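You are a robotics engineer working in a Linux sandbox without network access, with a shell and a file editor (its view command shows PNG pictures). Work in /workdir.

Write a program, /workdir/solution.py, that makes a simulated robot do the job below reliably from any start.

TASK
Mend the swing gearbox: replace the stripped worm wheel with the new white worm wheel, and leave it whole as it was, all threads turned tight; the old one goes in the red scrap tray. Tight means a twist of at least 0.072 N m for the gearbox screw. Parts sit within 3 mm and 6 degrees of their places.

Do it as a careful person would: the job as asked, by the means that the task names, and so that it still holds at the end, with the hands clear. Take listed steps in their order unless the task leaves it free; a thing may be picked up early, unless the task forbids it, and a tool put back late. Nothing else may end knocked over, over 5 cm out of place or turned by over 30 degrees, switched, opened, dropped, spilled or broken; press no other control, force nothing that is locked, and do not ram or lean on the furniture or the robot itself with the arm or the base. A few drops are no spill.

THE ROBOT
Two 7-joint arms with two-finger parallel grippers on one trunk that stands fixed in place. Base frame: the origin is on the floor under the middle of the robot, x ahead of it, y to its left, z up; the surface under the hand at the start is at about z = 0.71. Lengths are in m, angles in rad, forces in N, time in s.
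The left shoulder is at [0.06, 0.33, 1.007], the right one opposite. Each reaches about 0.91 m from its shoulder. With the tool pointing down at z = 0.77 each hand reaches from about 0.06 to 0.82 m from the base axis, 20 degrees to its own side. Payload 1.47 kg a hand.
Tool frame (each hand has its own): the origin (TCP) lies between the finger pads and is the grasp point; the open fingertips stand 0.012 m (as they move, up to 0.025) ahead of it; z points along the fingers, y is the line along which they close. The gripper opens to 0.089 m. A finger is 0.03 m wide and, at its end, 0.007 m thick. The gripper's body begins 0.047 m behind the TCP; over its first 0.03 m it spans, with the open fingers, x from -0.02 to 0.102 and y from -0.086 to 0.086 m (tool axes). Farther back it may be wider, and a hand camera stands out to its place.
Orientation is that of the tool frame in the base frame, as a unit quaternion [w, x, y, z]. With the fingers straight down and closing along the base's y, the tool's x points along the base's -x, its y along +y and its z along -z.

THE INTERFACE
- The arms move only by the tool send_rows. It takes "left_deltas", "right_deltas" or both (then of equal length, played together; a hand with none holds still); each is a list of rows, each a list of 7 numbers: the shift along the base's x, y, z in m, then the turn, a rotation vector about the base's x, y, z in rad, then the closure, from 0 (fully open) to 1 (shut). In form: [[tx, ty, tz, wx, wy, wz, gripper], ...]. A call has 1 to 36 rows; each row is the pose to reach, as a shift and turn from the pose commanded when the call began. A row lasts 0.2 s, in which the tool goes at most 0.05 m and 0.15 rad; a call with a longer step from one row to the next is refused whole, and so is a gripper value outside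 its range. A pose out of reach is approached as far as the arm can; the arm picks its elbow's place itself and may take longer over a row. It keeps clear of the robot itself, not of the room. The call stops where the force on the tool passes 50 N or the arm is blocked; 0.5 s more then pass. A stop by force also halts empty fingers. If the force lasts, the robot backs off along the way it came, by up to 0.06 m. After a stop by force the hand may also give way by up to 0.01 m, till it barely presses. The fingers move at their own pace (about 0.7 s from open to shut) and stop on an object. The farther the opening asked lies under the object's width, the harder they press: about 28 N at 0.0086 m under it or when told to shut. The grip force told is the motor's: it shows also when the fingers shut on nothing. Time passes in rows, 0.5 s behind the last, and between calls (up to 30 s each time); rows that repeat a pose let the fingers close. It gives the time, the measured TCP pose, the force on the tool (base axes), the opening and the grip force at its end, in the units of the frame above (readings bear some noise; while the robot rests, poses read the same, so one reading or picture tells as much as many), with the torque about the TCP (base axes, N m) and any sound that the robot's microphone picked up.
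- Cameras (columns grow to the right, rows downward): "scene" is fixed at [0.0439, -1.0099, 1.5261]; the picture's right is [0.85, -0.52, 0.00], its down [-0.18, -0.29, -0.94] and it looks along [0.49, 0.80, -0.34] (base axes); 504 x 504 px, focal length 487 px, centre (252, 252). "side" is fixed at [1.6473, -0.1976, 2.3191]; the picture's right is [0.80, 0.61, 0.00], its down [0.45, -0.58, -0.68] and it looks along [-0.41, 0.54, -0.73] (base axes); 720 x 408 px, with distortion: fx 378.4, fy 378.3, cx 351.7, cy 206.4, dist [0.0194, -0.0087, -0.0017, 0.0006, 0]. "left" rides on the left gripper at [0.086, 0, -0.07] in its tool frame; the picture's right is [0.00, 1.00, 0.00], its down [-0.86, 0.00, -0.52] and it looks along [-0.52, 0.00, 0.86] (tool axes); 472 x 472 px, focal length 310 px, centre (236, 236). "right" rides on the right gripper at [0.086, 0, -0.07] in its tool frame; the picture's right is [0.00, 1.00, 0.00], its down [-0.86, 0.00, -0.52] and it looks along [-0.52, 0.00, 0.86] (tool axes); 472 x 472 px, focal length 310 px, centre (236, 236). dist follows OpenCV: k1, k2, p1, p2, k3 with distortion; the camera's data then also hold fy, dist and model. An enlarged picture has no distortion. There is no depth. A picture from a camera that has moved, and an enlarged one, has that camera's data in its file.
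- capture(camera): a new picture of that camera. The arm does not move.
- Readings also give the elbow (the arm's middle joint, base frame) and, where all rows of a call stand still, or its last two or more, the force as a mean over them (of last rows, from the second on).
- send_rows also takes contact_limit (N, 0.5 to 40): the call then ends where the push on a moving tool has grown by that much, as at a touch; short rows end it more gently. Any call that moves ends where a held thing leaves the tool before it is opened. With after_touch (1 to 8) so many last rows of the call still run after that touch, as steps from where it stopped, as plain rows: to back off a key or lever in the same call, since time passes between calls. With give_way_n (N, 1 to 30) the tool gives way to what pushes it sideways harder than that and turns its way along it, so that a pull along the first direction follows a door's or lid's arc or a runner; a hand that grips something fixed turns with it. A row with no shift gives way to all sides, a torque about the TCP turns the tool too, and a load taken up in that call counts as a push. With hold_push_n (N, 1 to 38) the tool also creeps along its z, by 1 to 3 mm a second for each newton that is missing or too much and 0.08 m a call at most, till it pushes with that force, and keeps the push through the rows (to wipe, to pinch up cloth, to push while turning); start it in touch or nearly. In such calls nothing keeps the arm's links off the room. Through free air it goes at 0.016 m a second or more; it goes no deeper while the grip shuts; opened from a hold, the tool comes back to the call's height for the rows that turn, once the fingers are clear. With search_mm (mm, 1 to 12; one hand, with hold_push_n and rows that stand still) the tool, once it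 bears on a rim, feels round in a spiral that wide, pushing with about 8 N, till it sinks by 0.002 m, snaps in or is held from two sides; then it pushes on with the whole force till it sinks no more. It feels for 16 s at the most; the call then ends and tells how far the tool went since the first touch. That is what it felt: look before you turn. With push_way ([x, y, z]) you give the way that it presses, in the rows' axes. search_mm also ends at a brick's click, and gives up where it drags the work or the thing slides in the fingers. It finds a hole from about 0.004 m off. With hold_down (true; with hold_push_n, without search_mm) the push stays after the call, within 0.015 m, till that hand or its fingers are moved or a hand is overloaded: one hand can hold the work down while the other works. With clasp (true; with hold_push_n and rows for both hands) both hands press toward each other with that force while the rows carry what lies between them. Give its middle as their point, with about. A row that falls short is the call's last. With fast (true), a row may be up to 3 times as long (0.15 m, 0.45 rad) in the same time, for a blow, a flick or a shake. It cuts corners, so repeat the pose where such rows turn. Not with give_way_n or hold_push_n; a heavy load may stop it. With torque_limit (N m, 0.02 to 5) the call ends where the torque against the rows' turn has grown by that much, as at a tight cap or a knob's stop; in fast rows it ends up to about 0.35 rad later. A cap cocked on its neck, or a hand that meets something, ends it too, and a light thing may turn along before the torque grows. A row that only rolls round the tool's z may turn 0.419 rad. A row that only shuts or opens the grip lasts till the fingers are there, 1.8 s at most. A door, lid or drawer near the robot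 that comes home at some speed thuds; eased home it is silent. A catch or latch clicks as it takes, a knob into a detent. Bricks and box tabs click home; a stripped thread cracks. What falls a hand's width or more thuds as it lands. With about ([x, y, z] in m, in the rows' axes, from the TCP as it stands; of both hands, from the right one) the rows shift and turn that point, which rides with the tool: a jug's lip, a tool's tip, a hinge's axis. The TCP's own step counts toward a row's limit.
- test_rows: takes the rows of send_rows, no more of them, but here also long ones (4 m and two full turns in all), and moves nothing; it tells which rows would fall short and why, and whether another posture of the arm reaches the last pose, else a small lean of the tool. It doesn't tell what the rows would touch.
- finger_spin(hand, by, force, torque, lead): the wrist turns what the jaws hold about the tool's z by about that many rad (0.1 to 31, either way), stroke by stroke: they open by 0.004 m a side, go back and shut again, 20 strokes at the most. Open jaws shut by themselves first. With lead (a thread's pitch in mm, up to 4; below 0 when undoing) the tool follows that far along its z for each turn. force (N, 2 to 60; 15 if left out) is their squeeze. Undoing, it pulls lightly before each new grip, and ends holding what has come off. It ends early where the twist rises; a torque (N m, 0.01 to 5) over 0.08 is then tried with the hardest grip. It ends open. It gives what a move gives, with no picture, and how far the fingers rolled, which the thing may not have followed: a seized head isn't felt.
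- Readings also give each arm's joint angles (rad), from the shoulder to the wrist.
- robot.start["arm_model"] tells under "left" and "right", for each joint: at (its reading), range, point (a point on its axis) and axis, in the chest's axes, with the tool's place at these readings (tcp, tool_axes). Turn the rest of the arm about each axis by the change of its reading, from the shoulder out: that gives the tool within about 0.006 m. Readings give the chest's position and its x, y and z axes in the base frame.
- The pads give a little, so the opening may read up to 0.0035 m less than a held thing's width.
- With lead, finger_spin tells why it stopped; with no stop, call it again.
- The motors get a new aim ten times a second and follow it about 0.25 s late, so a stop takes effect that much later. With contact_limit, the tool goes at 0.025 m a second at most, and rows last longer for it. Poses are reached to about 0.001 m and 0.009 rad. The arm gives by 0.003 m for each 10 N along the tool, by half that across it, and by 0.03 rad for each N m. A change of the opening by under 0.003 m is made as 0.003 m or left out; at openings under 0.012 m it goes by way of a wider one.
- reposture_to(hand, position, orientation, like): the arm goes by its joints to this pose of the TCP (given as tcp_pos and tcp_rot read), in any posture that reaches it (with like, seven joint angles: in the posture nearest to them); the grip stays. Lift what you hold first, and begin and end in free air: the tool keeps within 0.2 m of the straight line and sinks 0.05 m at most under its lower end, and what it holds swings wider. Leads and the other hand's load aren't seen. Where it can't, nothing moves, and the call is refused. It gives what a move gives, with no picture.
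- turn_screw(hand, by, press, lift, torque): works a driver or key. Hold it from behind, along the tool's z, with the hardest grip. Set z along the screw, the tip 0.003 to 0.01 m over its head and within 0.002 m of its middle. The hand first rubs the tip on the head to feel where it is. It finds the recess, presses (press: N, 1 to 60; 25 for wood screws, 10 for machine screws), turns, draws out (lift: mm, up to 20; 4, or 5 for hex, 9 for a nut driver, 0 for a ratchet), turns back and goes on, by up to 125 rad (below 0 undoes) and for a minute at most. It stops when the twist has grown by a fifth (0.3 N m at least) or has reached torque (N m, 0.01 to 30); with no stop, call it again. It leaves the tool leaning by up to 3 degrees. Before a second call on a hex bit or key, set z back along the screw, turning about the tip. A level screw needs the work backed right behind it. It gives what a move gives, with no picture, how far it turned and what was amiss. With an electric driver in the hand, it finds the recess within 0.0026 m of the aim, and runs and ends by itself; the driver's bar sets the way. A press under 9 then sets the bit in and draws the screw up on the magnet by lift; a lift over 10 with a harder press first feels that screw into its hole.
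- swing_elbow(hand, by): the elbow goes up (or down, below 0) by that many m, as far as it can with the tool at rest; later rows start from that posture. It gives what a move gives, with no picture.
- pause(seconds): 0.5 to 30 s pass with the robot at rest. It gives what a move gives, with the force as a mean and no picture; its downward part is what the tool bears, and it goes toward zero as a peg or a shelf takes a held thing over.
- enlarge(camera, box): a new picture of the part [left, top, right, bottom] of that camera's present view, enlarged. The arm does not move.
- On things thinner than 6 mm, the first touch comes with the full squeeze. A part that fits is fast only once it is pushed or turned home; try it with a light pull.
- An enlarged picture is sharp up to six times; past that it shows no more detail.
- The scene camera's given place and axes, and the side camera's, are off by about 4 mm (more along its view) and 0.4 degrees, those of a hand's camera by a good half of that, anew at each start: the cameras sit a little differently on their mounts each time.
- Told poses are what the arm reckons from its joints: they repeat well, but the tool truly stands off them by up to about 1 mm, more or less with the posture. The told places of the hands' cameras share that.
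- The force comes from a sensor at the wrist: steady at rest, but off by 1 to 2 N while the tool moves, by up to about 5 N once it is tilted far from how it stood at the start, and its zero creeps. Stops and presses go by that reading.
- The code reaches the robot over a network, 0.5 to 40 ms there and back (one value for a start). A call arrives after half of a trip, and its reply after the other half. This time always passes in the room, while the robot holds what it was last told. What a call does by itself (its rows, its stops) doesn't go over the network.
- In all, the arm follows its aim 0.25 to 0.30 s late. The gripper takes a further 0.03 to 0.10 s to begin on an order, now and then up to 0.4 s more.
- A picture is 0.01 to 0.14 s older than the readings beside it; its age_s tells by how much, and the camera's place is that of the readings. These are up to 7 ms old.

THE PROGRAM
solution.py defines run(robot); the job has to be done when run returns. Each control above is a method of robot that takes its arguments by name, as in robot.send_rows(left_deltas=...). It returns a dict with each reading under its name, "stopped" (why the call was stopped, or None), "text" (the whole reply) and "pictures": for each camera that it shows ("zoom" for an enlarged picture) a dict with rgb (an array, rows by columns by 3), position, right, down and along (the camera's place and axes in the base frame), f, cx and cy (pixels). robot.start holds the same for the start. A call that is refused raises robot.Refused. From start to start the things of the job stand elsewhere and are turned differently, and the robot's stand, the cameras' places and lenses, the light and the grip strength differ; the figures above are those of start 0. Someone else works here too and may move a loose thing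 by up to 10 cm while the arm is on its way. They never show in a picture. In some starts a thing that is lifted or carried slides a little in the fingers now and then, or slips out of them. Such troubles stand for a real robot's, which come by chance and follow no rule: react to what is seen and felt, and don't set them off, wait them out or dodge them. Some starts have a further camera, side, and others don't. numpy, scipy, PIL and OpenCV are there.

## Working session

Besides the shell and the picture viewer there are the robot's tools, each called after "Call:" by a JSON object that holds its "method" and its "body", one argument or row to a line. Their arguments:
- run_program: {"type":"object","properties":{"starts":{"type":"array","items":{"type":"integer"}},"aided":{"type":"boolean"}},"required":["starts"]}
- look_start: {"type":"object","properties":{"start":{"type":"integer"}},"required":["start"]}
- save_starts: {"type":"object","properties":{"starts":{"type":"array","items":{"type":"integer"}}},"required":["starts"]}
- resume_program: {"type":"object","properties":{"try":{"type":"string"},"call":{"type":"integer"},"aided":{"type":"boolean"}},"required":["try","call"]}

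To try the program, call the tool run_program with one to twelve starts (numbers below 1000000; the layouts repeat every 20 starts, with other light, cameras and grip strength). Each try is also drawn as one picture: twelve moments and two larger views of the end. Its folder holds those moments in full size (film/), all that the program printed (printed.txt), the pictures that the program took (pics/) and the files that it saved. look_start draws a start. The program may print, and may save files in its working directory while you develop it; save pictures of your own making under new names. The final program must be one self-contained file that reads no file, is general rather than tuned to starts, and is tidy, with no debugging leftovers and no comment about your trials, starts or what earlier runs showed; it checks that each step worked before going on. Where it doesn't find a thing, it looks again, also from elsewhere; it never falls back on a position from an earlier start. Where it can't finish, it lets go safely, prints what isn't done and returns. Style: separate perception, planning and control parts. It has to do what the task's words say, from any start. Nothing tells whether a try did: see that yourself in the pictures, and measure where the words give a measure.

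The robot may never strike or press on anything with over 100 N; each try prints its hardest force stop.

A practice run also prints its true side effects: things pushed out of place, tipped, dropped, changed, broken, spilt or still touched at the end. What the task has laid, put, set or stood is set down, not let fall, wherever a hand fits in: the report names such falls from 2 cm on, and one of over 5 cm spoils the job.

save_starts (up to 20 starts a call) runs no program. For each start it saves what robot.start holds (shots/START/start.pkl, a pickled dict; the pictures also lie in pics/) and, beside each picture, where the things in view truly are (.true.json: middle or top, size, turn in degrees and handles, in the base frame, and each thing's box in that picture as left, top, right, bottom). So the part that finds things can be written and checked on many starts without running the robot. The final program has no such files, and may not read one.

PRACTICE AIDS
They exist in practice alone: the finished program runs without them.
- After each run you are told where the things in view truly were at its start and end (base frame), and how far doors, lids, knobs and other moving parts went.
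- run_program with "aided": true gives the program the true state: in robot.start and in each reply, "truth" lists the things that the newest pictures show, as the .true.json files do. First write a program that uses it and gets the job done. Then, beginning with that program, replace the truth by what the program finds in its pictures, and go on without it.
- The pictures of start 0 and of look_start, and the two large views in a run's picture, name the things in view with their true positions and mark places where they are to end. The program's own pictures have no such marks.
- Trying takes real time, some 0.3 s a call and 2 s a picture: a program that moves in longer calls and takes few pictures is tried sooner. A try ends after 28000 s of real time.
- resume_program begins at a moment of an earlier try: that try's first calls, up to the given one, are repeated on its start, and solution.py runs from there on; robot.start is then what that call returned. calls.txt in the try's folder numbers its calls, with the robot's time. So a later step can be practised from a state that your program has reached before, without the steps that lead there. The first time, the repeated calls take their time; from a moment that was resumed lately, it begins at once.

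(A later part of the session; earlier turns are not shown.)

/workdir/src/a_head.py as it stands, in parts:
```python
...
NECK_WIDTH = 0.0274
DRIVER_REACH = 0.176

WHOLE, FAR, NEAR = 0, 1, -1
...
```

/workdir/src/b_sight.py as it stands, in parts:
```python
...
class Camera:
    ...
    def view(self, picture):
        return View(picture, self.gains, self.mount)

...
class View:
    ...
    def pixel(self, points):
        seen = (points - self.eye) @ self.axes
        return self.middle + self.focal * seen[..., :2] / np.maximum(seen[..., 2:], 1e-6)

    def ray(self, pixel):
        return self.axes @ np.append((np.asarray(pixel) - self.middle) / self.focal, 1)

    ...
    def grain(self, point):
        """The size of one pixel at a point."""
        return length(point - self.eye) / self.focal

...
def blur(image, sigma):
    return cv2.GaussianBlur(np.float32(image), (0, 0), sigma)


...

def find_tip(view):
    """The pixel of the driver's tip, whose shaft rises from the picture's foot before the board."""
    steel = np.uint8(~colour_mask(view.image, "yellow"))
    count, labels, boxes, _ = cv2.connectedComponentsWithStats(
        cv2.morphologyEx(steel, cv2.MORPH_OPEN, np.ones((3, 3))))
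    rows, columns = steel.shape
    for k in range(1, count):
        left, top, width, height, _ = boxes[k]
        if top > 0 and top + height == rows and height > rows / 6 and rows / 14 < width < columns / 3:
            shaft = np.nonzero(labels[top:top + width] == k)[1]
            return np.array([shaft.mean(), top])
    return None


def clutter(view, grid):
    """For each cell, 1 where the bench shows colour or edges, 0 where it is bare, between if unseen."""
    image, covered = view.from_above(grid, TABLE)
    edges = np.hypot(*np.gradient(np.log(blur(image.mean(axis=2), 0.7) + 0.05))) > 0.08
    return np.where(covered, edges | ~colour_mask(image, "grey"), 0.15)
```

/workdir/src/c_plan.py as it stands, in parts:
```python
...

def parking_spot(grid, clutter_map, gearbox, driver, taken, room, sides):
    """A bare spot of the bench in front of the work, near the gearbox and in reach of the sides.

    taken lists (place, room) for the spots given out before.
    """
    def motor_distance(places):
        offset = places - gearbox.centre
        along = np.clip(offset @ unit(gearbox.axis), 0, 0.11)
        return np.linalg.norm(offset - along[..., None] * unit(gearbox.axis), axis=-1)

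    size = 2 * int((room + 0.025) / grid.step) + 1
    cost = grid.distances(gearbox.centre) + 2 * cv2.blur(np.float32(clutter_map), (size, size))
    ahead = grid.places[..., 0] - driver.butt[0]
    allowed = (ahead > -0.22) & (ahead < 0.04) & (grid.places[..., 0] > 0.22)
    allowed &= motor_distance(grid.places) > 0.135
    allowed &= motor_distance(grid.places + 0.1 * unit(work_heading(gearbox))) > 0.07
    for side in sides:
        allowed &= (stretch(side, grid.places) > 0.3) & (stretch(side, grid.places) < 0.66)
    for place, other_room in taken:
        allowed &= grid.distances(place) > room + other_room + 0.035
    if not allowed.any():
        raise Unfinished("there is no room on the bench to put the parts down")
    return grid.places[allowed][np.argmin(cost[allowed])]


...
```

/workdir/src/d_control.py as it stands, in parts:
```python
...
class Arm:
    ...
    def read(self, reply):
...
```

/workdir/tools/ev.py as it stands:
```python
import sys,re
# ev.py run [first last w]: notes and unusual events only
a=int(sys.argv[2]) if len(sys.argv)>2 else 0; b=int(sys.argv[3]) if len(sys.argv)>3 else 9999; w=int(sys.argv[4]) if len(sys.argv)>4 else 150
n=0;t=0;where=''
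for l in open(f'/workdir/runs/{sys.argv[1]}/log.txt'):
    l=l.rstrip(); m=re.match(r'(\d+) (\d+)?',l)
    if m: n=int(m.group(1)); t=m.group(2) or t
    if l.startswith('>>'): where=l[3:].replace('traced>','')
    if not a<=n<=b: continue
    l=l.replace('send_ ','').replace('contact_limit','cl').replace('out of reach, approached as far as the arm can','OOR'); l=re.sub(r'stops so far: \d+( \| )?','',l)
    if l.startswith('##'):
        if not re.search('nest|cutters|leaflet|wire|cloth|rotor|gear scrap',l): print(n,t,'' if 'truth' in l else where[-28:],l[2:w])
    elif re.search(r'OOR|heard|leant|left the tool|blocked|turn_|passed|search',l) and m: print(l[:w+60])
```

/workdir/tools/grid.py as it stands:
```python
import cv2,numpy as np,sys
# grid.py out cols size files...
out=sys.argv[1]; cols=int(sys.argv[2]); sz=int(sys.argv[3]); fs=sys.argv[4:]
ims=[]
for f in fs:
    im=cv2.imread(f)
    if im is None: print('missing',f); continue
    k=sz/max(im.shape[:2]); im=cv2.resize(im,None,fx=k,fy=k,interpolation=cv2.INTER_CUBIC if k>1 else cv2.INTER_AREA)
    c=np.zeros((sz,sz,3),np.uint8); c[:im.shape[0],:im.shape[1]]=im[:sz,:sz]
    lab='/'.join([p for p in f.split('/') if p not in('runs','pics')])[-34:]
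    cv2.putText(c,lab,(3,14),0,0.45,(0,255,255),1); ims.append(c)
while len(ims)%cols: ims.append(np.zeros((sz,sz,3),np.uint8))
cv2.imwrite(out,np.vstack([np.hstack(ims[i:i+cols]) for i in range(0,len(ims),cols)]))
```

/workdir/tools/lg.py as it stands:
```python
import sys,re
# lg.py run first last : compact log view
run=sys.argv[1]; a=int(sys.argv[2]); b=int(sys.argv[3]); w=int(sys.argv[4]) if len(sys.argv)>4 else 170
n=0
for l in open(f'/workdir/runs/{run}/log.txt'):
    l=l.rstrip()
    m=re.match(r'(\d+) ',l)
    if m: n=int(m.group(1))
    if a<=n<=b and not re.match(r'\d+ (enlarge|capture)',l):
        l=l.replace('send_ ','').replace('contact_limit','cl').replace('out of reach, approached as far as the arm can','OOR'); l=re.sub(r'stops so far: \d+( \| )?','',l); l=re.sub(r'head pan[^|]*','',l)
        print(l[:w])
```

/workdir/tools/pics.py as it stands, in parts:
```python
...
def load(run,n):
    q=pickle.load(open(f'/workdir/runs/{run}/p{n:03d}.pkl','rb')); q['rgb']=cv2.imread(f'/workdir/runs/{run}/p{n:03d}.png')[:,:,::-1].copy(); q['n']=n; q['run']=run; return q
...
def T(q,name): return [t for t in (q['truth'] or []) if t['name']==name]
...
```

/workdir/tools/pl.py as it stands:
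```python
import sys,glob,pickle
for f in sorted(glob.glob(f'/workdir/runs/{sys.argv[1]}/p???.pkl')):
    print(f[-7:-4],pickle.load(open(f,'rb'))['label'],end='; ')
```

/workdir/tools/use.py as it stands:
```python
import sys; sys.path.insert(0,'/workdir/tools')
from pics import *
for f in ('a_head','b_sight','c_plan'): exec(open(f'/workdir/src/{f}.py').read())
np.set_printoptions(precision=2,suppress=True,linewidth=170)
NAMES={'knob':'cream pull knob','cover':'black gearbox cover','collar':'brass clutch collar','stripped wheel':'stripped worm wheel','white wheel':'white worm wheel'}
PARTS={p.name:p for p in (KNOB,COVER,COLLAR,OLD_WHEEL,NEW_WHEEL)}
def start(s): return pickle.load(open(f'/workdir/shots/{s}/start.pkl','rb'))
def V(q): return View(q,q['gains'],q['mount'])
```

```bash
cd /workdir && grep -l finger_spin runs/*/calls.txt | head; grep -h "finge" runs/00*/log.txt runs/01[0-8]*/log.txt 2>/dev/null | cut -c1-330 | head -20; grep -h -i "spin" runs/00*/printed.txt | cut -c1-300 | head -20; grep -h "turn_" runs/01[5-8]*/log.txt | cut -c1-300 | head -12
```

```text
runs/004_start0/calls.txt
runs/005_start0/calls.txt
81.1 finger_spin r [ 0.4688 -0.1867  0.803 ] yaw 18.1 F [-0.1  0.1  0.1] T [-0.02 -0.02 -0.01] o 0.0147 gf 0.1 stop None fingers rolled: -6.004 | strokes: 3
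114.0 finger_spin r [ 0.4674 -0.1869  0.8035] yaw 1.9 F [ 0.2 -0.1 -0.1] T [ 0.03  0.03 -0.01] o 0.0147 gf 0.1 stop None fingers rolled: -6.004 | strokes: 3
168.1 finger_spin r [ 0.4681 -0.1867  0.802 ] yaw -137.5 F [-0.2 -0.4  0.3] T [ 0.07 -0.04 -0.01] o 0.0143 gf 0.1 stop None fingers rolled: 14.992 | strokes: 6
178.3 finger_spin r [ 0.4673 -0.1876  0.8017] yaw 50.6 F [ 0.1 -0.3  0.4] T [ 0.06 -0.01 -0.02] o 0.0143 gf 0.2 stop None fingers rolled: 3.002 | strokes: 2
202.7 finger_spin r [ 0.4672 -0.1874  0.8017] yaw 58.6 F [-0.3 -0.3  0.3] T [ 0.06 -0.04 -0.01] o 0.0147 gf 0.0 stop None fingers rolled: 3.002 | strokes: 3
392 744 turn_ r 0.6307 0.0137 0.9561 F 0.0 -0.7 -1.4 Tz -0.01 o 0.0335 J7 2.412 by=20 press=10 lift=4 torque=0.12 turned: 3.351 | stopped: the bit has found no recess
415 827 turn_ r 0.6309 0.014 0.9519 F 0.2 0.1 -0.4 Tz 0.0 o 0.0331 J7 -0.398 by=20 press=10 lift=4 torque=0.12 turned: 0.0 | stopped: the bit has found no recess
438 905 turn_ r 0.6851 -0.0466 0.9558 F -0.1 -0.5 -1.5 Tz -0.02 o 0.0331 J7 2.646 by=20 press=10 lift=4 torque=0.12 turned: 3.002
439 920 turn_ r 0.6826 -0.0498 0.9472 F -0.2 -0.7 -1.2 Tz -0.01 o 0.0331 J7 1.494 by=20 press=10 lift=4 torque=0.12 turned: 3.648 | stopped: the bit has slid off the head
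392 686 turn_ r 0.323 0.0553 0.9614 F -0.3 -0.5 -0.2 Tz 0.01 o 0.0 J7 -0.497 by=20 press=10 lift=4 torque=0.12 stops so far: 1, the hardest at 61 N | turned: 0.0 | stopped: shut, and nothing is held
415 710 turn_ r 0.1934 -0.0299 0.962 F -0.9 -1.1 -0.4 Tz 0.01 o 0.0 J7 -0.368 by=20 press=10 lift=4 torque=0.12 stops so far: 1, the hardest at 61 N | turned: 0.0 | stopped: shut, and nothing is held
438 734 turn_ r 0.3051 -0.179 0.9607 F -0.7 -1.3 -0.4 Tz 0.01 o 0.0 J7 -0.178 by=20 press=10 lift=4 torque=0.12 stops so far: 1, the hardest at 61 N | turned: 0.0 | stopped: shut, and nothing is held
```

```bash
cd /workdir && cut -c1-220 runs/004_start0/printed.txt | tail -22; echo; cut -c1-220 runs/005_start0/printed.txt | tail -22; grep -h "turn_" runs/0*/log.txt runs/0*/printed.txt | grep -v "by=20 press=10 lift=4 torque=0.12 stops" | cut -c1-260 | head -12; python tools/lg.py 021_start104 130 134 250
```

```text
34.5 go r [ 0.4674 -0.1869  0.85  ] yaw 0.1 F [-0.1  0.3 -0.1] T [-0.05 -0.01 -0.01] o 0.0143 gf 0.0 stop None 
37.4 go r [ 0.4668 -0.1865  0.8016] yaw 0.0 F [-0.7 -0.5  1.8] T [-0.01 -0.02  0.  ] o 0.0141 gf 0.0 stop stopped in row 2 (right hand): the force on the tool changed by as much as was asked; the commanded pose now lies 
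38.3 go r [ 0.4677 -0.1871  0.8018] yaw 0.0 F [-0.2  0.   0.1] T [ 0.   -0.01  0.  ] o 0.0143 gf 0.0 stop None 
40.0 go r [ 0.4678 -0.1868  0.8018] yaw 0.0 F [ 0.  -0.1  0. ] T [ 0.02 -0.02 -0.01] o 0.0088 gf 27.8 stop None 
41.4 go r [ 0.4679 -0.1869  0.8019] yaw 5.6 F [ 1.  -0.4  0. ] T [-0.06 -0.04  0.  ] o 0.0088 gf 27.9 stop None 
42.7 go r [ 0.468  -0.1869  0.8019] yaw 11.3 F [ 0.4 -0.4 -0.1] T [-0.01 -0.03 -0.01] o 0.0088 gf 27.8 stop None 
44.1 go r [ 0.4679 -0.1871  0.8019] yaw 17.2 F [ 0.3 -0.8  0.3] T [-0.03 -0.01 -0.01] o 0.0088 gf 27.8 stop None 
45.4 go r [ 0.4676 -0.1873  0.802 ] yaw 23.1 F [ 0.2 -0.7 -0.2] T [-0.01 -0.01  0.01] o 0.0088 gf 27.9 stop None 
46.8 go r [ 0.4672 -0.1874  0.8021] yaw 28.5 F [-2.3 -3.3  1.8] T [-0.03  0.01 -0.01] o 0.0088 gf 27.5 stop None 
48.1 go r [ 0.4672 -0.1874  0.8021] yaw 34.3 F [-2.  -2.7  0.6] T [-0.04  0.   -0.01] o 0.0088 gf 27.8 stop None 
   T {'name': 'gearbox screw', 'centre': [0.466, -0.127, 0.773], 'size': [0.009, 0.009, 0.015], 'yaw': -88.0, 'tilt': 0, 'foot_top_z': [0.765, 0.78]}
   T {'name': 'gearbox screw', 'centre': [0.469, -0.187, 0.773], 'size': [0.009, 0.009, 0.015], 'yaw': -82.0, 'tilt': 0, 'foot_top_z': [0.765, 0.78]}
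   T {'name': 'gearbox screw', 'centre': [0.531, -0.185, 0.773], 'size': [0.009, 0.009, 0.015], 'yaw': -88.0, 'tilt': 0, 'foot_top_z': [0.765, 0.78]}
81.1 finger_spin r [ 0.4688 -0.1867  0.803 ] yaw 18.1 F [-0.1  0.1  0.1] T [-0.02 -0.02 -0.01] o 0.0147 gf 0.1 stop None fingers rolled: -6.004 | strokes: 3
   T {'name': 'gearbox screw', 'centre': [0.466, -0.127, 0.773], 'size': [0.009, 0.009, 0.015], 'yaw': -88.0, 'tilt': 0, 'foot_top_z': [0.765, 0.78]}
   T {'name': 'gearbox screw', 'centre': [0.469, -0.187, 0.774], 'size': [0.009, 0.009, 0.015], 'yaw': -99.0, 'tilt': 0, 'foot_top_z': [0.766, 0.781]}
   T {'name': 'gearbox screw', 'centre': [0.53, -0.185, 0.773], 'size': [0.009, 0.009, 0.015], 'yaw': -88.0, 'tilt': 0, 'foot_top_z': [0.765, 0.78]}
114.0 finger_spin r [ 0.4674 -0.1869  0.8035] yaw 1.9 F [ 0.2 -0.1 -0.1] T [ 0.03  0.03 -0.01] o 0.0147 gf 0.1 stop None fingers rolled: -6.004 | strokes: 3
   T {'name': 'gearbox screw', 'centre': [0.466, -0.127, 0.773], 'size': [0.009, 0.009, 0.015], 'yaw': -88.0, 'tilt': 0, 'foot_top_z': [0.765, 0.78]}
   T {'name': 'gearbox screw', 'centre': [0.468, -0.187, 0.774], 'size': [0.009, 0.009, 0.015], 'yaw': -115.0, 'tilt': 0, 'foot_top_z': [0.767, 0.782]}
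   T {'name': 'gearbox screw', 'centre': [0.53, -0.185, 0.773], 'size': [0.009, 0.009, 0.015], 'yaw': -88.0, 'tilt': 0, 'foot_top_z': [0.765, 0.78]}

206.4 go r [ 0.4673 -0.1868  0.8019] yaw 24.1 F [ 0.2 -0.4 -0.2] T [0.08 0.   0.04] o 0.0088 gf 27.9 stop None 
   T [0.467, -0.187, 0.773] -93.0 0 [0.765, 0.78]
207.7 go r [ 0.4669 -0.1869  0.8021] yaw 6.9 F [-1.8  1.7  0.5] T [ 0.11 -0.01  0.01] o 0.0088 gf 27.8 stop None 
   T [0.467, -0.187, 0.773] -94.0 0 [0.765, 0.78]
208.9 go r [ 0.4669 -0.1868  0.8024] yaw -10.2 F [-4.  -0.2  2.6] T [0.1  0.09 0.04] o 0.0088 gf 28.3 stop None 
   T [0.467, -0.187, 0.773] -94.0 0 [0.765, 0.78]
209.7 go r [ 0.4673 -0.1869  0.8024] yaw -2.0 F [-3.1  0.3  2.1] T [ 0.1   0.08 -0.04] o 0.0088 gf 27.9 stop None 
   T [0.467, -0.187, 0.773] -94.0 0 [0.765, 0.78]
210.5 go r [ 0.4679 -0.187   0.8023] yaw 6.6 F [-1.   0.   2.9] T [ 0.08 -0.08 -0.04] o 0.0088 gf 28.1 stop None 
   T [0.467, -0.187, 0.773] -93.0 0 [0.765, 0.78]
211.3 go r [ 0.4678 -0.1869  0.8022] yaw 15.2 F [0.8 1.8 1.9] T [ 0.11 -0.06 -0.01] o 0.0088 gf 28.0 stop None 
   T [0.467, -0.187, 0.773] -93.0 0 [0.765, 0.78]
212.1 go r [ 0.4677 -0.1868  0.802 ] yaw 23.9 F [0.4 2.5 3.1] T [ 0.13 -0.1  -0.03] o 0.0088 gf 28.3 stop None 
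   T [0.467, -0.187, 0.773] -93.0 0 [0.765, 0.78]
212.9 go r [ 0.4672 -0.187   0.8021] yaw 32.3 F [1.5 2.5 0.5] T [ 0.08 -0.12 -0.07] o 0.0088 gf 28.1 stop None 
   T [0.467, -0.187, 0.773] -92.0 0 [0.765, 0.78]
213.7 go r [ 0.4669 -0.1872  0.8021] yaw 41.0 F [0.4 0.8 0.8] T [ 0.04 -0.02 -0.04] o 0.0088 gf 28.0 stop None 
   T [0.467, -0.187, 0.773] -92.0 0 [0.765, 0.78]
214.5 go r [ 0.4669 -0.1873  0.8021] yaw 49.5 F [ 0.5 -0.2  0.2] T [ 0.01 -0.04 -0.01] o 0.0088 gf 28.0 stop None 
   T [0.467, -0.187, 0.773] -92.0 0 [0.765, 0.78]
215.4 go r [ 0.4671 -0.1872  0.8021] yaw 58.2 F [ 0.1 -0.3  0. ] T [ 0.   -0.08 -0.02] o 0.0088 gf 27.7 stop None 
   T [0.467, -0.187, 0.773] -91.0 0 [0.765, 0.78]
392 744 turn_ r 0.6307 0.0137 0.9561 F 0.0 -0.7 -1.4 Tz -0.01 o 0.0335 J7 2.412 by=20 press=10 lift=4 torque=0.12 turned: 3.351 | stopped: the bit has found no recess
415 827 turn_ r 0.6309 0.014 0.9519 F 0.2 0.1 -0.4 Tz 0.0 o 0.0331 J7 -0.398 by=20 press=10 lift=4 torque=0.12 turned: 0.0 | stopped: the bit has found no recess
438 905 turn_ r 0.6851 -0.0466 0.9558 F -0.1 -0.5 -1.5 Tz -0.02 o 0.0331 J7 2.646 by=20 press=10 lift=4 torque=0.12 turned: 3.002
439 920 turn_ r 0.6826 -0.0498 0.9472 F -0.2 -0.7 -1.2 Tz -0.01 o 0.0331 J7 1.494 by=20 press=10 lift=4 torque=0.12 turned: 3.648 | stopped: the bit has slid off the head
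>> traced>tighten_screws>tighten>turn_screw[stripped wheel]
357 814 turn_ r 0.4946 -0.0084 0.9545 F 0.3 -0.1 0.7 Tz -0.06 o 0.0336 J -0.9 1.5 -0.34 by=20 press=10 lift=4 torque=0.12 turned: 3.508 | stopped: the twist has grown
120 turn_screw r [ 0.459  -0.1825  0.899 ] y-52 F [-0.1 -0.4 -0.5] Tz -0.01 o 0.0337 turned: -0.785 | stopped: the bit has left its recess
138 turn_screw r [ 0.458  -0.1844  0.8971] y-172 F [-0.3 -0.1 -0.8] Tz -0.01 o 0.0337 turned: 0.087 | stopped: the bit has slid off the head
152 turn_screw r [ 0.4533 -0.1885  0.8846] y118 F [-0.7 -0.1  0. ] Tz 0.0 o 0.0332 turned: 0.419 | stopped: the bit has left its recess
76 turn_screw r [ 0.4675 -0.1829  0.9526] y-107 F [-0.1 -0.1 -0.2] Tz 0.0 o 0.0337 turned: 0.07 | stopped: the twist has grown
84 turn_screw r [ 0.4685 -0.1823  0.9524] y-117 F [ 0.3 -0.3  0.2] Tz 0.01 o 0.0337 turned: 0.087 | stopped: the twist has grown
92 turn_screw r [ 0.4698 -0.1827  0.9524] y-130 F [-0.5  0.1  0.9] Tz 0.01 o 0.0337 turned: 0.07 | stopped: the twist has grown
130 331 r 0.4606 -0.102 0.8672 F -0.3 0.3 0.3 Tz 0.01 o 0.0188 J 0.2 0.8 -1.06 n=4
>> traced>take_off>check_hold[collar]
## truth brass clutch collar [0.461, -0.101, 0.847] -97.0 0
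## find_part [(([ 0.4604, -0.102 ,0.8512]), 1.041555404663086)]
## check_hold 0.00018000000000001348
>> traced>set_down>travel[collar]
132 333 r 0.3777 -0.2067 0.7613 F -0.2 0.1 0.0 Tz 0.0 o 0.0188 J 0.2 0.4 -1.21 n=8
>> traced>set_down>check_hold[collar]
## truth brass clutch collar [0.378, -0.206, 0.741] -97.0 0
## find_part [(([ 0.3775, -0.2065,0.7453]), 0.8800555467605591)]
## check_hold 0.0002545584412271762
>> traced>set_down>touch[collar]
134 335 r 0.3775 -0.2066 0.7353 F -0.3 0.2 0.3 Tz 0.02 o 0.0188 J 0.5 0.3 -1.45 n=1 cl=3 , the hardest at 50 N | stopped in row 1 (right hand): the force on the tool passed its limit at 50 N (the readings are from after the stop); the commanded pose 
>> traced>set_down>grip>stay[collar]
```

```bash
cd /workdir && python tools/pl.py 021_start100 | tr ';' '\n' | tail -9 | tr '\n' ';'; python tools/lg.py 021_start100 314 338 150 | grep -v '^[>]' | grep -v '^ '; python tools/grid.py tmp/g.png 4 350 runs/021_start100/p{317,322,325,333,338,339}.png runs/021_start102/p366.png runs/021_start104/p325.png
```

```text
 313 traced>tighten_screws>fetch_driver>sight_driver[stripped wheel]; 317 traced>tighten_screws>fetch_driver>sight_driver[stripped wheel]; 322 traced>tighten_screws>fetch_driver[stripped wheel]; 325 traced>tighten_screws>fetch_driver[stripped wheel]; 334 traced>tighten_screws>fetch_driver[stripped wheel]; 338 traced>tighten_screws>measure_tip[stripped wheel]; 339 traced; 340 traced; 314 713 l 0.4 0.1797 1.0198 F -0.2 -0.1 0.5 Tz -0.02 o 0.0595 J 0.4 1.3 1.66 n=11
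315 716 l 0.3999 0.0798 1.0007 F 0.5 -0.1 0.8 Tz -0.08 o 0.0595 J 1.6 1.6 0.6 n=12
316 717 r 0.4672 -0.2575 0.8772 F 0.5 -0.7 0.5 Tz 0.01 o 0.052 J -0.1 0.8 1.8 n=3
## find_driver Driver(butt=([ 0.4673, -0.235 ]), direction=-1.5796154816384784)
318 718 r 0.4668 -0.2574 0.7865 F 0.6 -0.4 0.6 Tz 0.0 o 0.052 J 0.2 0.6 1.57 n=3
319 720 r 0.4668 -0.2566 0.7463 F 0.6 -0.5 -0.1 Tz 0.0 o 0.052 J 0.4 0.5 1.43 n=2 cl=4
320 722 r 0.4667 -0.2566 0.7461 F 0.0 -0.6 0.7 Tz -0.01 o 0.0333 J 0.4 0.5 1.43 n=3
321 723 r 0.4666 -0.2567 0.7863 F 0.4 -0.2 -0.7 Tz 0.0 o 0.0333 J 0.3 0.5 1.56 n=5
## truth blue screwdriver [0.467, -0.34, 0.774] -90.0 0
323 725 r 0.4208 -0.2701 0.9503 F 0.8 -0.3 -0.6 Tz 0.0 o 0.0333 J -0.3 1.1 1.99 n=7
324 728 r 0.3999 -0.0917 1.0687 F 0.6 -0.3 -1.0 Tz 0.08 o 0.0333 J 0.6 0.5 1.33 n=13
## truth blue screwdriver [0.401, -0.084, 0.985] -79.0 87
326 730 l 0.4 -0.0198 0.9999 F 0.2 0.0 0.3 Tz -0.02 o 0.0595 J 1.8 1.4 0.58 n=3
327 732 l 0.399 -0.072 1.0003 F 0.2 0.1 0.3 Tz -0.03 o 0.0595 J 2.0 1.3 0.56 n=2 cl=4
328 734 l 0.4002 -0.0721 1.0002 F 1.3 1.1 0.5 Tz -0.32 o 0.028 J 2.0 1.3 0.56 n=3
329 735 r 0.3998 -0.092 1.0686 F 0.5 -0.2 -0.2 Tz 0.07 o 0.0553 J 0.6 0.5 1.33 n=3
330 738 r 0.4 -0.0799 1.0599 F 0.4 -0.3 0.4 Tz 0.0 o 0.0553 J -0.1 1.4 2.29 n=13
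331 740 r 0.3997 -0.0799 1.06 F 0.4 -0.4 0.4 Tz -0.02 o 0.0335 J -0.1 1.4 2.29 n=3
332 741 l 0.4 -0.0721 1.0 F 0.1 -0.1 0.7 Tz -0.01 o 0.0595 J 2.0 1.3 0.56 n=3
333 743 l 0.3995 0.1596 1.0001 F 0.3 -0.2 0.5 Tz -0.03 o 0.0595 J 1.4 1.7 0.59 n=6
335 747 r 0.5011 -0.3353 0.9138 F 0.4 -0.3 0.2 Tz 0.0 o 0.0335 J -0.6 1.1 -1.33 n=17
336 749 r 0.5014 -0.3352 0.896 F 0.1 -0.3 0.8 Tz 0.01 o 0.0335 J -0.6 1.1 -1.32 n=1 cl=2 stopped in row 1 (right hand): touch
337 750 r 0.4969 -0.3162 0.9563 F 0.4 0.1 0.1 Tz 0.0 o 0.0335 J -0.6 1.2 -1.32 n=3
## truth blue screwdriver [0.495, -0.311, 0.881] 111.0 86
## find_tip None
## FAILED Traceback (most recent call last):
<run_path>.Unfinished: the screwdriver's tip is not to be seen

missing runs/021_start100/p333.png[ WARN:0@0.052] global loadsave.cpp:275 findDecoder imread_('runs/021_start100/p333.png'): can't open/read file: check file path/integrity
```

```bash
cd /workdir && python tools/grid.py tmp/g.png 4 350 runs/021_start100/p{317,322,325,334,338,339}.png runs/021_start102/p366.png runs/021_start104/p325.png
```

```text
(no output)
```

View /workdir/tmp/g.png

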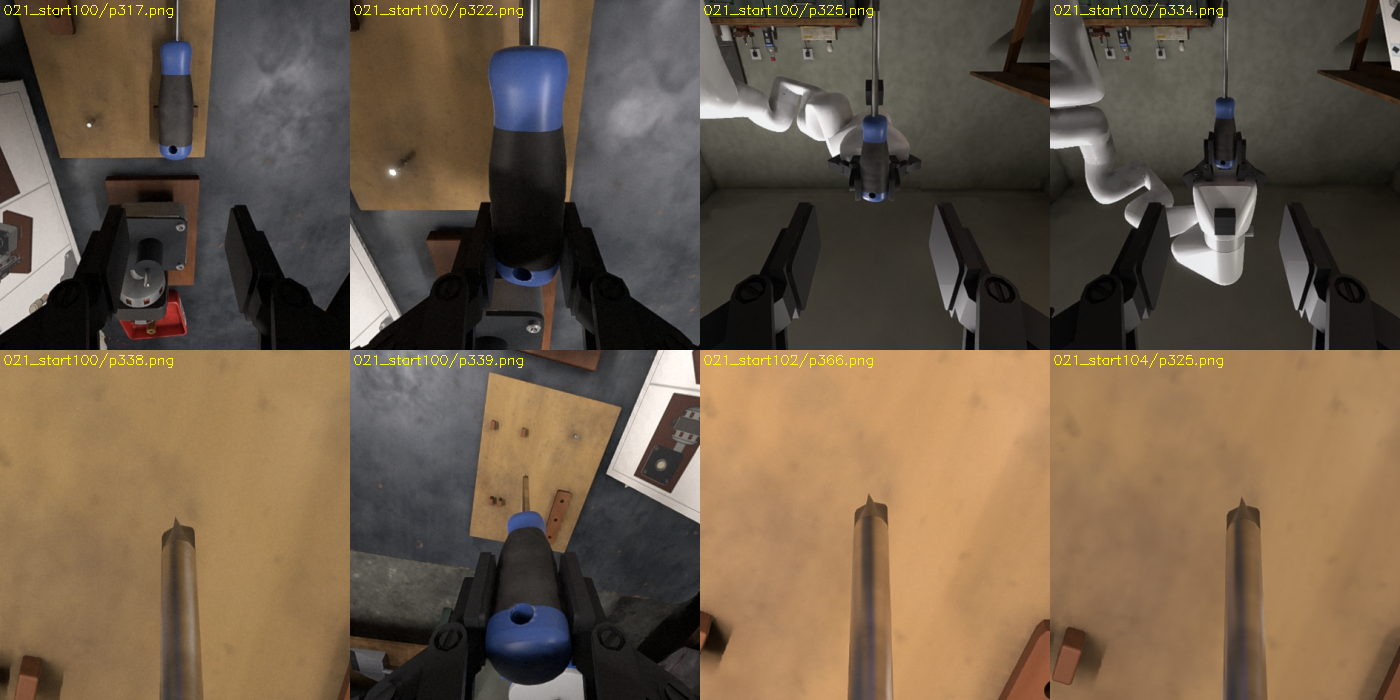

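```bash
cd /workdir && python - <<'EOF'
s=open('src/b_sight.py').read()
a=s.index('def find_tip'); b=s.index('def clutter')
s=s[:a]+'''def find_tip(view, near):
    """The pixel of the driver's tip, or None: where its shaft, rising from the picture's foot, ends."""
    half = round(SHAFT_RADIUS / view.grain(near))
    downward, across = np.abs(np.gradient(np.log(blur(view.image.mean(axis=2), 1.5) + 0.03)))
    sides = np.sqrt(np.roll(across, half, axis=1) * np.roll(across, -half, axis=1))
    stretch = cv2.blur(sides, (1, 2 * half + 1))
    ending = np.roll(stretch, -half, axis=0) - np.roll(stretch, half, axis=0)
    scores = np.sqrt(ending.clip(0) * cv2.blur(downward, (2 * half - 1, 1)))
    rows, columns = np.indices(scores.shape)
    expected = view.pixel(near)
    scores[np.hypot(columns - expected[0], rows - expected[1]) > 4 * half] = 0
    row, column = np.unravel_index(np.argmax(scores), scores.shape)
    return np.array([column, row]) if scores[row, column] > 0.012 else None


'''+s[b:]
open('src/b_sight.py','w').write(s)
s=open('src/a_head.py').read()
s=s.replace('DRIVER_REACH = 0.176\n','SHAFT_RADIUS = 0.003\nDRIVER_REACH = 0.176\n'); open('src/a_head.py','w').write(s)
EOF
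cat tools/pics.py; cat > tmp/t1.py <<'EOF'
exec(open('/workdir/tools/use.py').read())
import re
src=open('/workdir/src/b_sight.py').read(); a=src.index('def find_tip'); b=src.index('def clutter')
exec(src[a:b].replace("return np.array([column, row]) if scores[row, column] > 0.012 else None","return np.array([column,row]),scores"))
ims=[]
for r,n in (('021_start100',338),('021_start102',366),('021_start104',325),('021_start109',326),('021_start112',332)):
    q=pickle.load(open(f'/workdir/runs/{r}/p{n}.pkl','rb')); q['rgb']=cv2.imread(f'/workdir/runs/{r}/p{n}.png')[:,:,::-1]
    v=V(q); near=q['tcp']+0.178*q['axes'][:,2]
    p,sc=find_tip(v,near); eye,ray=(v.eye-q['tcp'])@q['axes'],v.ray(p)@q['axes']; tip=eye+ray*(0.178-eye[2])/ray[2]
    s2=sc.copy(); s2[p[1]-8:p[1]+9,p[0]-8:p[0]+9]=0
    print(r,p,sc.max(),s2.max(),tip*1000,[(t['centre'],t['tilt']) for t in q['truth'] if 'driver' in t['name']],q['tcp']*1000)
    im=q['rgb'][:,:,::-1].copy(); cv2.drawMarker(im,tuple(map(int,p)),(0,255,0),0,60,1); ims.append(im[150:330,150:330])
cv2.imwrite('/workdir/tmp/g.png',cv2.resize(np.hstack(ims),None,fx=1.6,fy=1.6))
EOF
python tmp/t1.py
```

```text
import pickle,glob,cv2,numpy as np,os
def load(run,n):
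    q=pickle.load(open(f'/workdir/runs/{run}/p{n:03d}.pkl','rb')); q['rgb']=cv2.imread(f'/workdir/runs/{run}/p{n:03d}.png')[:,:,::-1].copy(); q['n']=n; q['run']=run; return q
def labelled(run,test):
    for f in sorted(glob.glob(f'/workdir/runs/{run}/p*.pkl')):
        q=pickle.load(open(f,'rb'))
        if test(q['label']): yield load(run,int(os.path.basename(f)[1:-4]))
def T(q,name): return [t for t in (q['truth'] or []) if t['name']==name]
def sheet(out,ims,cols,size=None):
    if size: ims=[cv2.resize(i,(size,size),interpolation=cv2.INTER_AREA if i.shape[0]>size else cv2.INTER_CUBIC) for i in ims]
    ims=list(ims)
    while len(ims)%cols: ims.append(np.zeros_like(ims[0]))
    cv2.imwrite(out,np.vstack([np.hstack(ims[i:i+cols]) for i in range(0,len(ims),cols)])[:,:,::-1])
def tool(q):
    r,d,a=(np.array(q[k]) for k in('right','down','along'))
    x=-0.8563*d-0.5166*a; z=-0.5166*d+0.8563*a
    return np.array(q['position'])-0.086*x+0.07*z,np.stack([x,r,z],1)
021_start100 [240 238] 0.07244627 0.03492734 [  0.87  -0.07 178.  ] [([0.495, -0.311, 0.881], 86)] [ 496.9 -316.2  956.3]
021_start102 [231 207] 0.07089749 0.031049632 [  0.88  -0.23 178.  ] [([0.591, -0.211, 0.881], 87)] [ 593.6 -215.6  956. ]
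021_start104 [260 212] 0.074577674 0.027834235 [  1.56   0.58 178.  ] [([0.493, -0.261, 0.88], 86)] [ 494.7 -266.2  956. ]
021_start109 [229 230] 0.07254846 0.030746534 [  0.83  -0.43 178.  ] [([0.542, -0.261, 0.881], 87)] [ 544.4 -265.2  958.3]
021_start112 [250 239] 0.07147381 0.03053678 [  0.78   0.7  178.  ] [([0.592, -0.266, 0.88], 87)] [ 593.8 -271.4  955.4]
```

View /workdir/tmp/g.png

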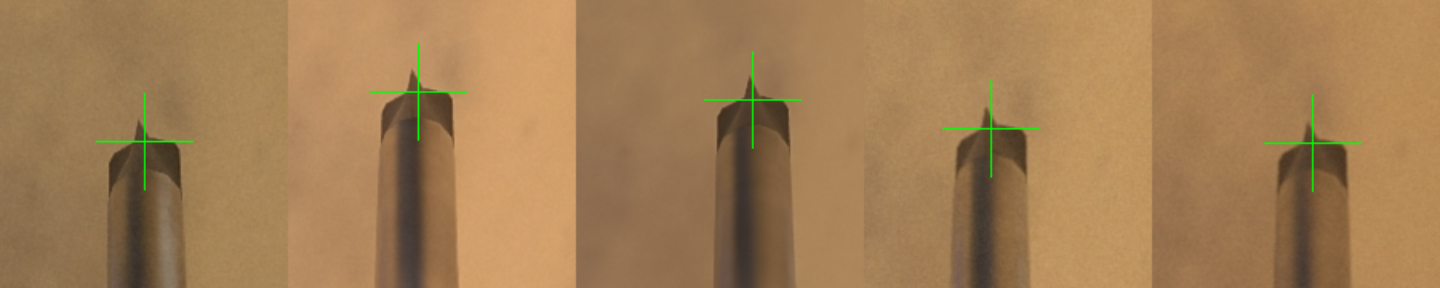

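```bash
cd /workdir && cat > tools/slide.py <<'EOF'
exec(open('/workdir/tools/use.py').read())
# slide.py prefix: true in-hand offset at each hold check
for d in sorted(glob.glob(f'/workdir/runs/{sys.argv[1]}*')):
    run=os.path.basename(d); out=[]
    for f in sorted(glob.glob(d+'/p*.pkl')):
        q=pickle.load(open(f,'rb'))
        if 'check_hold' not in q['label'] or not q['truth']: continue
        name=q['label'].split('[')[-1][:-1]; P=PARTS[name]; t=T(q,NAMES[name])
        if not t: continue
        t=t[0]; want=q['tcp']+(FINGERTIP-P.depth+P.height/2)*q['axes'][:,2]; e=(np.array(t['centre'])-want)*1000
        if np.linalg.norm(e[:2])>2.2 or abs(e[2])>1.8 or t['tilt']>2: out.append(f"{os.path.basename(f)[1:-4]} {name} {q['side'][0]} {e.round(1)} t{t['tilt']}")
    print(run,'; '.join(out))
EOF
python tools/slide.py 021; python tools/lg.py 021_start108 144 147 260 | grep -v '^ '; grep -h parking_spot runs/021*/log.txt | tr -d '#\n' | sed 's/parking_spot//g' | fold -w 200; python tools/ev.py 021_start111 157 167 200
```

```text
021_start100 162 stripped wheel l [3.6 0.  0.3] t0; 164 stripped wheel l [ 2.7 -0.5 -0.1] t0; 168 stripped wheel l [ 2.6  0.1 -0. ] t0
021_start101 
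021_start102 
021_start103 
021_start104 163 stripped wheel l [ 3.   0.3 -0.5] t0; 165 stripped wheel l [ 3.6 -0.3 -0.5] t0; 169 stripped wheel l [ 3.5  1.7 -0. ] t0
021_start105 
021_start106 163 stripped wheel l [ 4.7 -0.1 -0.1] t0; 165 stripped wheel l [5.3 0.1 0.1] t0; 169 stripped wheel l [4.8 0.8 0.6] t0
021_start108 
021_start109 163 stripped wheel l [ 3.  -0.4  0.1] t0; 165 stripped wheel l [ 3.1 -0.3 -0.2] t0; 169 stripped wheel l [ 3.1 -0.  -0.4] t0
021_start110 
021_start111 176 stripped wheel l [2.6 0.5 1. ] t0; 195 white wheel r [-2.3 -1.5  0.3] t12; 197 white wheel r [-1.9 -1.   0.6] t12; 201 white wheel r [1.7 1.7 1.4] t12
021_start112 166 stripped wheel l [3.7 0.6 0.4] t0; 168 stripped wheel l [3.6 1.5 0.7] t0; 172 stripped wheel l [3.6 1.8 0.5] t0
144 346 r 0.4983 -0.0799 0.8866 F 0.2 -0.3 -0.1 Tz 0.02 o 0.0148 J -0.8 1.2 0.23 n=7
>> traced>take_off>check_hold[stripped wheel]
## truth stripped worm wheel [0.499, -0.08, 0.859] -42.0 0
## find_part [(([ 0.4988, -0.0801,0.8768]), 1.2948784828186035)]
## check_hold 0.0005692099788302938
>> traced>set_down>travel[stripped wheel]
146 348 r 0.387 0.1247 0.8621 F 0.0 -0.3 -0.3 Tz 0.01 o 0.0148 J -1.3 1.5 0.81 n=10 right hand OOR: row 8 (row 8: joint 1 at its end (1 is at the shoulder); short by 0.011 m and 0.0 rad)
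## FAILED Traceback (most recent call last):
<run_path>.Unfinished: the right arm does not reach [0.385 0.125 0.781]

>> traced
## truth stripped worm wheel [0.388, 0.125, 0.834] -42.0 0
  [ 0.3546 -0.1704]  [ 0.3876 -0.2754]  [ 0.3576 -0.0594]  [0.3726 0.0156]  [0.5120.0067]  [ 0.524-0.1043]  [0.53 0.1177]  [ 0.449-0.0863]  [ 0.3817 -0.0404]  [ 0.4387 -0.1424]  [ 0.4807 -0.2054]  [0.
3937 0.0706]  [ 0.4177 -0.2868]  [ 0.5977 -0.1218]  [ 0.3427 -0.2058]  [0.4927 0.0912]  [ 0.3174 -0.1021]  [ 0.3774 -0.2071]  [0.3384 0.0059]  [0.3594 0.0809]  [ 0.3941 -0.0332]  [ 0.4601 -0.1262]  [0
.4031 0.0778]  [0.4121 0.1528]  [ 0.3472 -0.1071]  [ 0.3862 -0.2121]  [0.3682 0.0009]  [0.3892 0.0759]  [ 0.346-0.1719]  [ 0.286-0.0519]  [ 0.379-0.2769]  [0.3850.1251]  [ 0.3306 -0.0917]  [ 0.3936 -0
.2027]  [0.3426 0.0193]  [0.3666 0.0943]  [ 0.3318 -0.0558]  [ 0.3828 -0.1578]  [0.3378 0.0552]  [ 0.3858 -0.2328]  [ 0.2885 -0.0114]  [ 0.3725 -0.2724]  [0.3875 0.0396]  [0.3305 0.0906]  [ 0.4652 -0.
0995]  [ 0.4862 -0.2075]  [0.4772 0.0115]  [0.5012 0.0835]157 363 _tray>search[stripped wheel]  find_tray [0.5108 0.1096]
159 366 locate>sight[stripped wheel]  find_part [(([0.3267, 0.0951, 0.746 ]), 1.2111214399337769)]
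161 368 ocate>search[stripped wheel]  find_part [(([0.3277, 0.0945, 0.746 ]), 1.3615660667419434), (([ 0.4407, -0.0731,0.746 ]), 0.43825364112854004), (([ 0.315 , -0.1101,0.746 ]), 0.43817925453186035), (([ 0.4495, -0.0439,0.746 ]), 0.
162 368 ch>recognise[stripped wheel]  find_part [(([0.3275, 0.095 , 0.746 ]), 1.2872424125671387)]
164 371 locate>sight[stripped wheel]  find_part [(([0.3271, 0.0956, 0.746 ]), 1.5316078662872314)]
166 374 locate>sight[stripped wheel]  find_part [(([0.3273, 0.095 , 0.746 ]), 1.2505589723587036)]
166 374 locate>sight[stripped wheel]  crossing [0.3280.0950.7447]
```

```bash
cd /workdir && for s in 100 102 104 106 109 112; do echo "== $s"; awk '/^>>/{w=$2} /^[0-9]/ && w ~ /put_on>(touch|stay)/ {sub(/.*\[/,"",w2); printf "%s %s z=%s F=%s,%s,%s %s | ", $1, substr(w,15,12), $7,$9,$10,$11, ($0 ~ /touch$/ ? "T":"")}' runs/021_start$s/log.txt; echo; done; grep -h -B3 -A3 "snap" runs/01[6-8]*/log.txt | cut -c1-260 | head -24
```

```text
== 100
195 touch[white z=0.7986 F=0.6,-0.5,0.6 T | 212 touch[collar z=0.8162 F=0.3,-0.4,0.9 T | 232 touch[cover] z=0.8117 F=0.1,-0.4,0.8 T | 
== 102
197 touch[white z=0.7992 F=-0.2,-0.9,1.0 T | 214 touch[collar z=0.8162 F=0.0,-0.6,0.8 T | 234 touch[cover] z=0.8128 F=0.0,-0.2,-0.4 T | 
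== 104
196 touch[white z=0.7994 F=0.0,0.1,1.0 T | 213 touch[collar z=0.8162 F=-0.1,0.2,1.4 T | 233 touch[cover] z=0.8121 F=0.2,0.0,0.7 T | 
== 106
196 touch[white z=0.7998 F=0.2,0.4,0.0 T | 213 touch[collar z=0.8154 F=-0.5,1.0,0.3 T | 233 touch[cover] z=0.8134 F=0.1,0.3,-0.5 T | 234 touch[cover] z=0.8133 F=-0.1,0.2,-0.1 T | 235 stay[cover] z=0.8115 F=-0.1,1.7,5.3  | 
== 109
196 touch[white z=0.7993 F=0.1,0.4,0.5 T | 213 touch[collar z=0.8164 F=0.3,0.5,0.4 T | 233 touch[cover] z=0.8136 F=0.2,0.4,-0.3 T | 234 touch[cover] z=0.8129 F=0.0,0.2,0.3 T | 
== 112
199 touch[white z=0.8648 F=-0.3,-0.2,-0.3 T | 200 touch[white z=0.7984 F=-0.1,0.2,0.7 T | 217 touch[collar z=0.8461 F=-1.0,1.2,-0.7 T | 218 touch[collar z=0.8161 F=-0.8,0.8,0.1 T | 238 touch[cover] z=0.8305 F=-1.0,0.1,-0.2 T | 239 touch[cover] z=0.8301 F=-0.6,0.0,-0.3 T | 240 stay[cover] z=0.8102 F=2.9,0.1,5.5  | 
##   inhand carried cream pull knob [ 1.   0.2 18.3] 0 -136.0
492 807 send_ r 0.3493 -0.0398 0.8529 F -0.5 -0.9 -0.8 Tz 0.01 o 0.0215 J7 1.566 n=1 contact_limit=4 stops so far: 1, the hardest at 61 N | stopped in row 1 (right hand): touch
##   short by 0.0111
493 814 send_ r 0.3476 -0.0398 0.8403 F -1.4 -1.5 1.2 Tz 0.02 o 0.0215 J7 1.588 n=11 hold_push_n=25 search_mm=3 the right tool went since the first touch: [-0.0021, 0.0001, -0.0127] | heard: snap | stops so far: 1, the hardest at 61 N | stopped in row 11 (righ
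##   short by -0.0015
494 enlarge {'box': [165, 263, 305, 403]} 3.37 times; it has an f, cx and cy of its own
##   truth cream pull knob [0.348, -0.041, 0.823] -135.0 1
```

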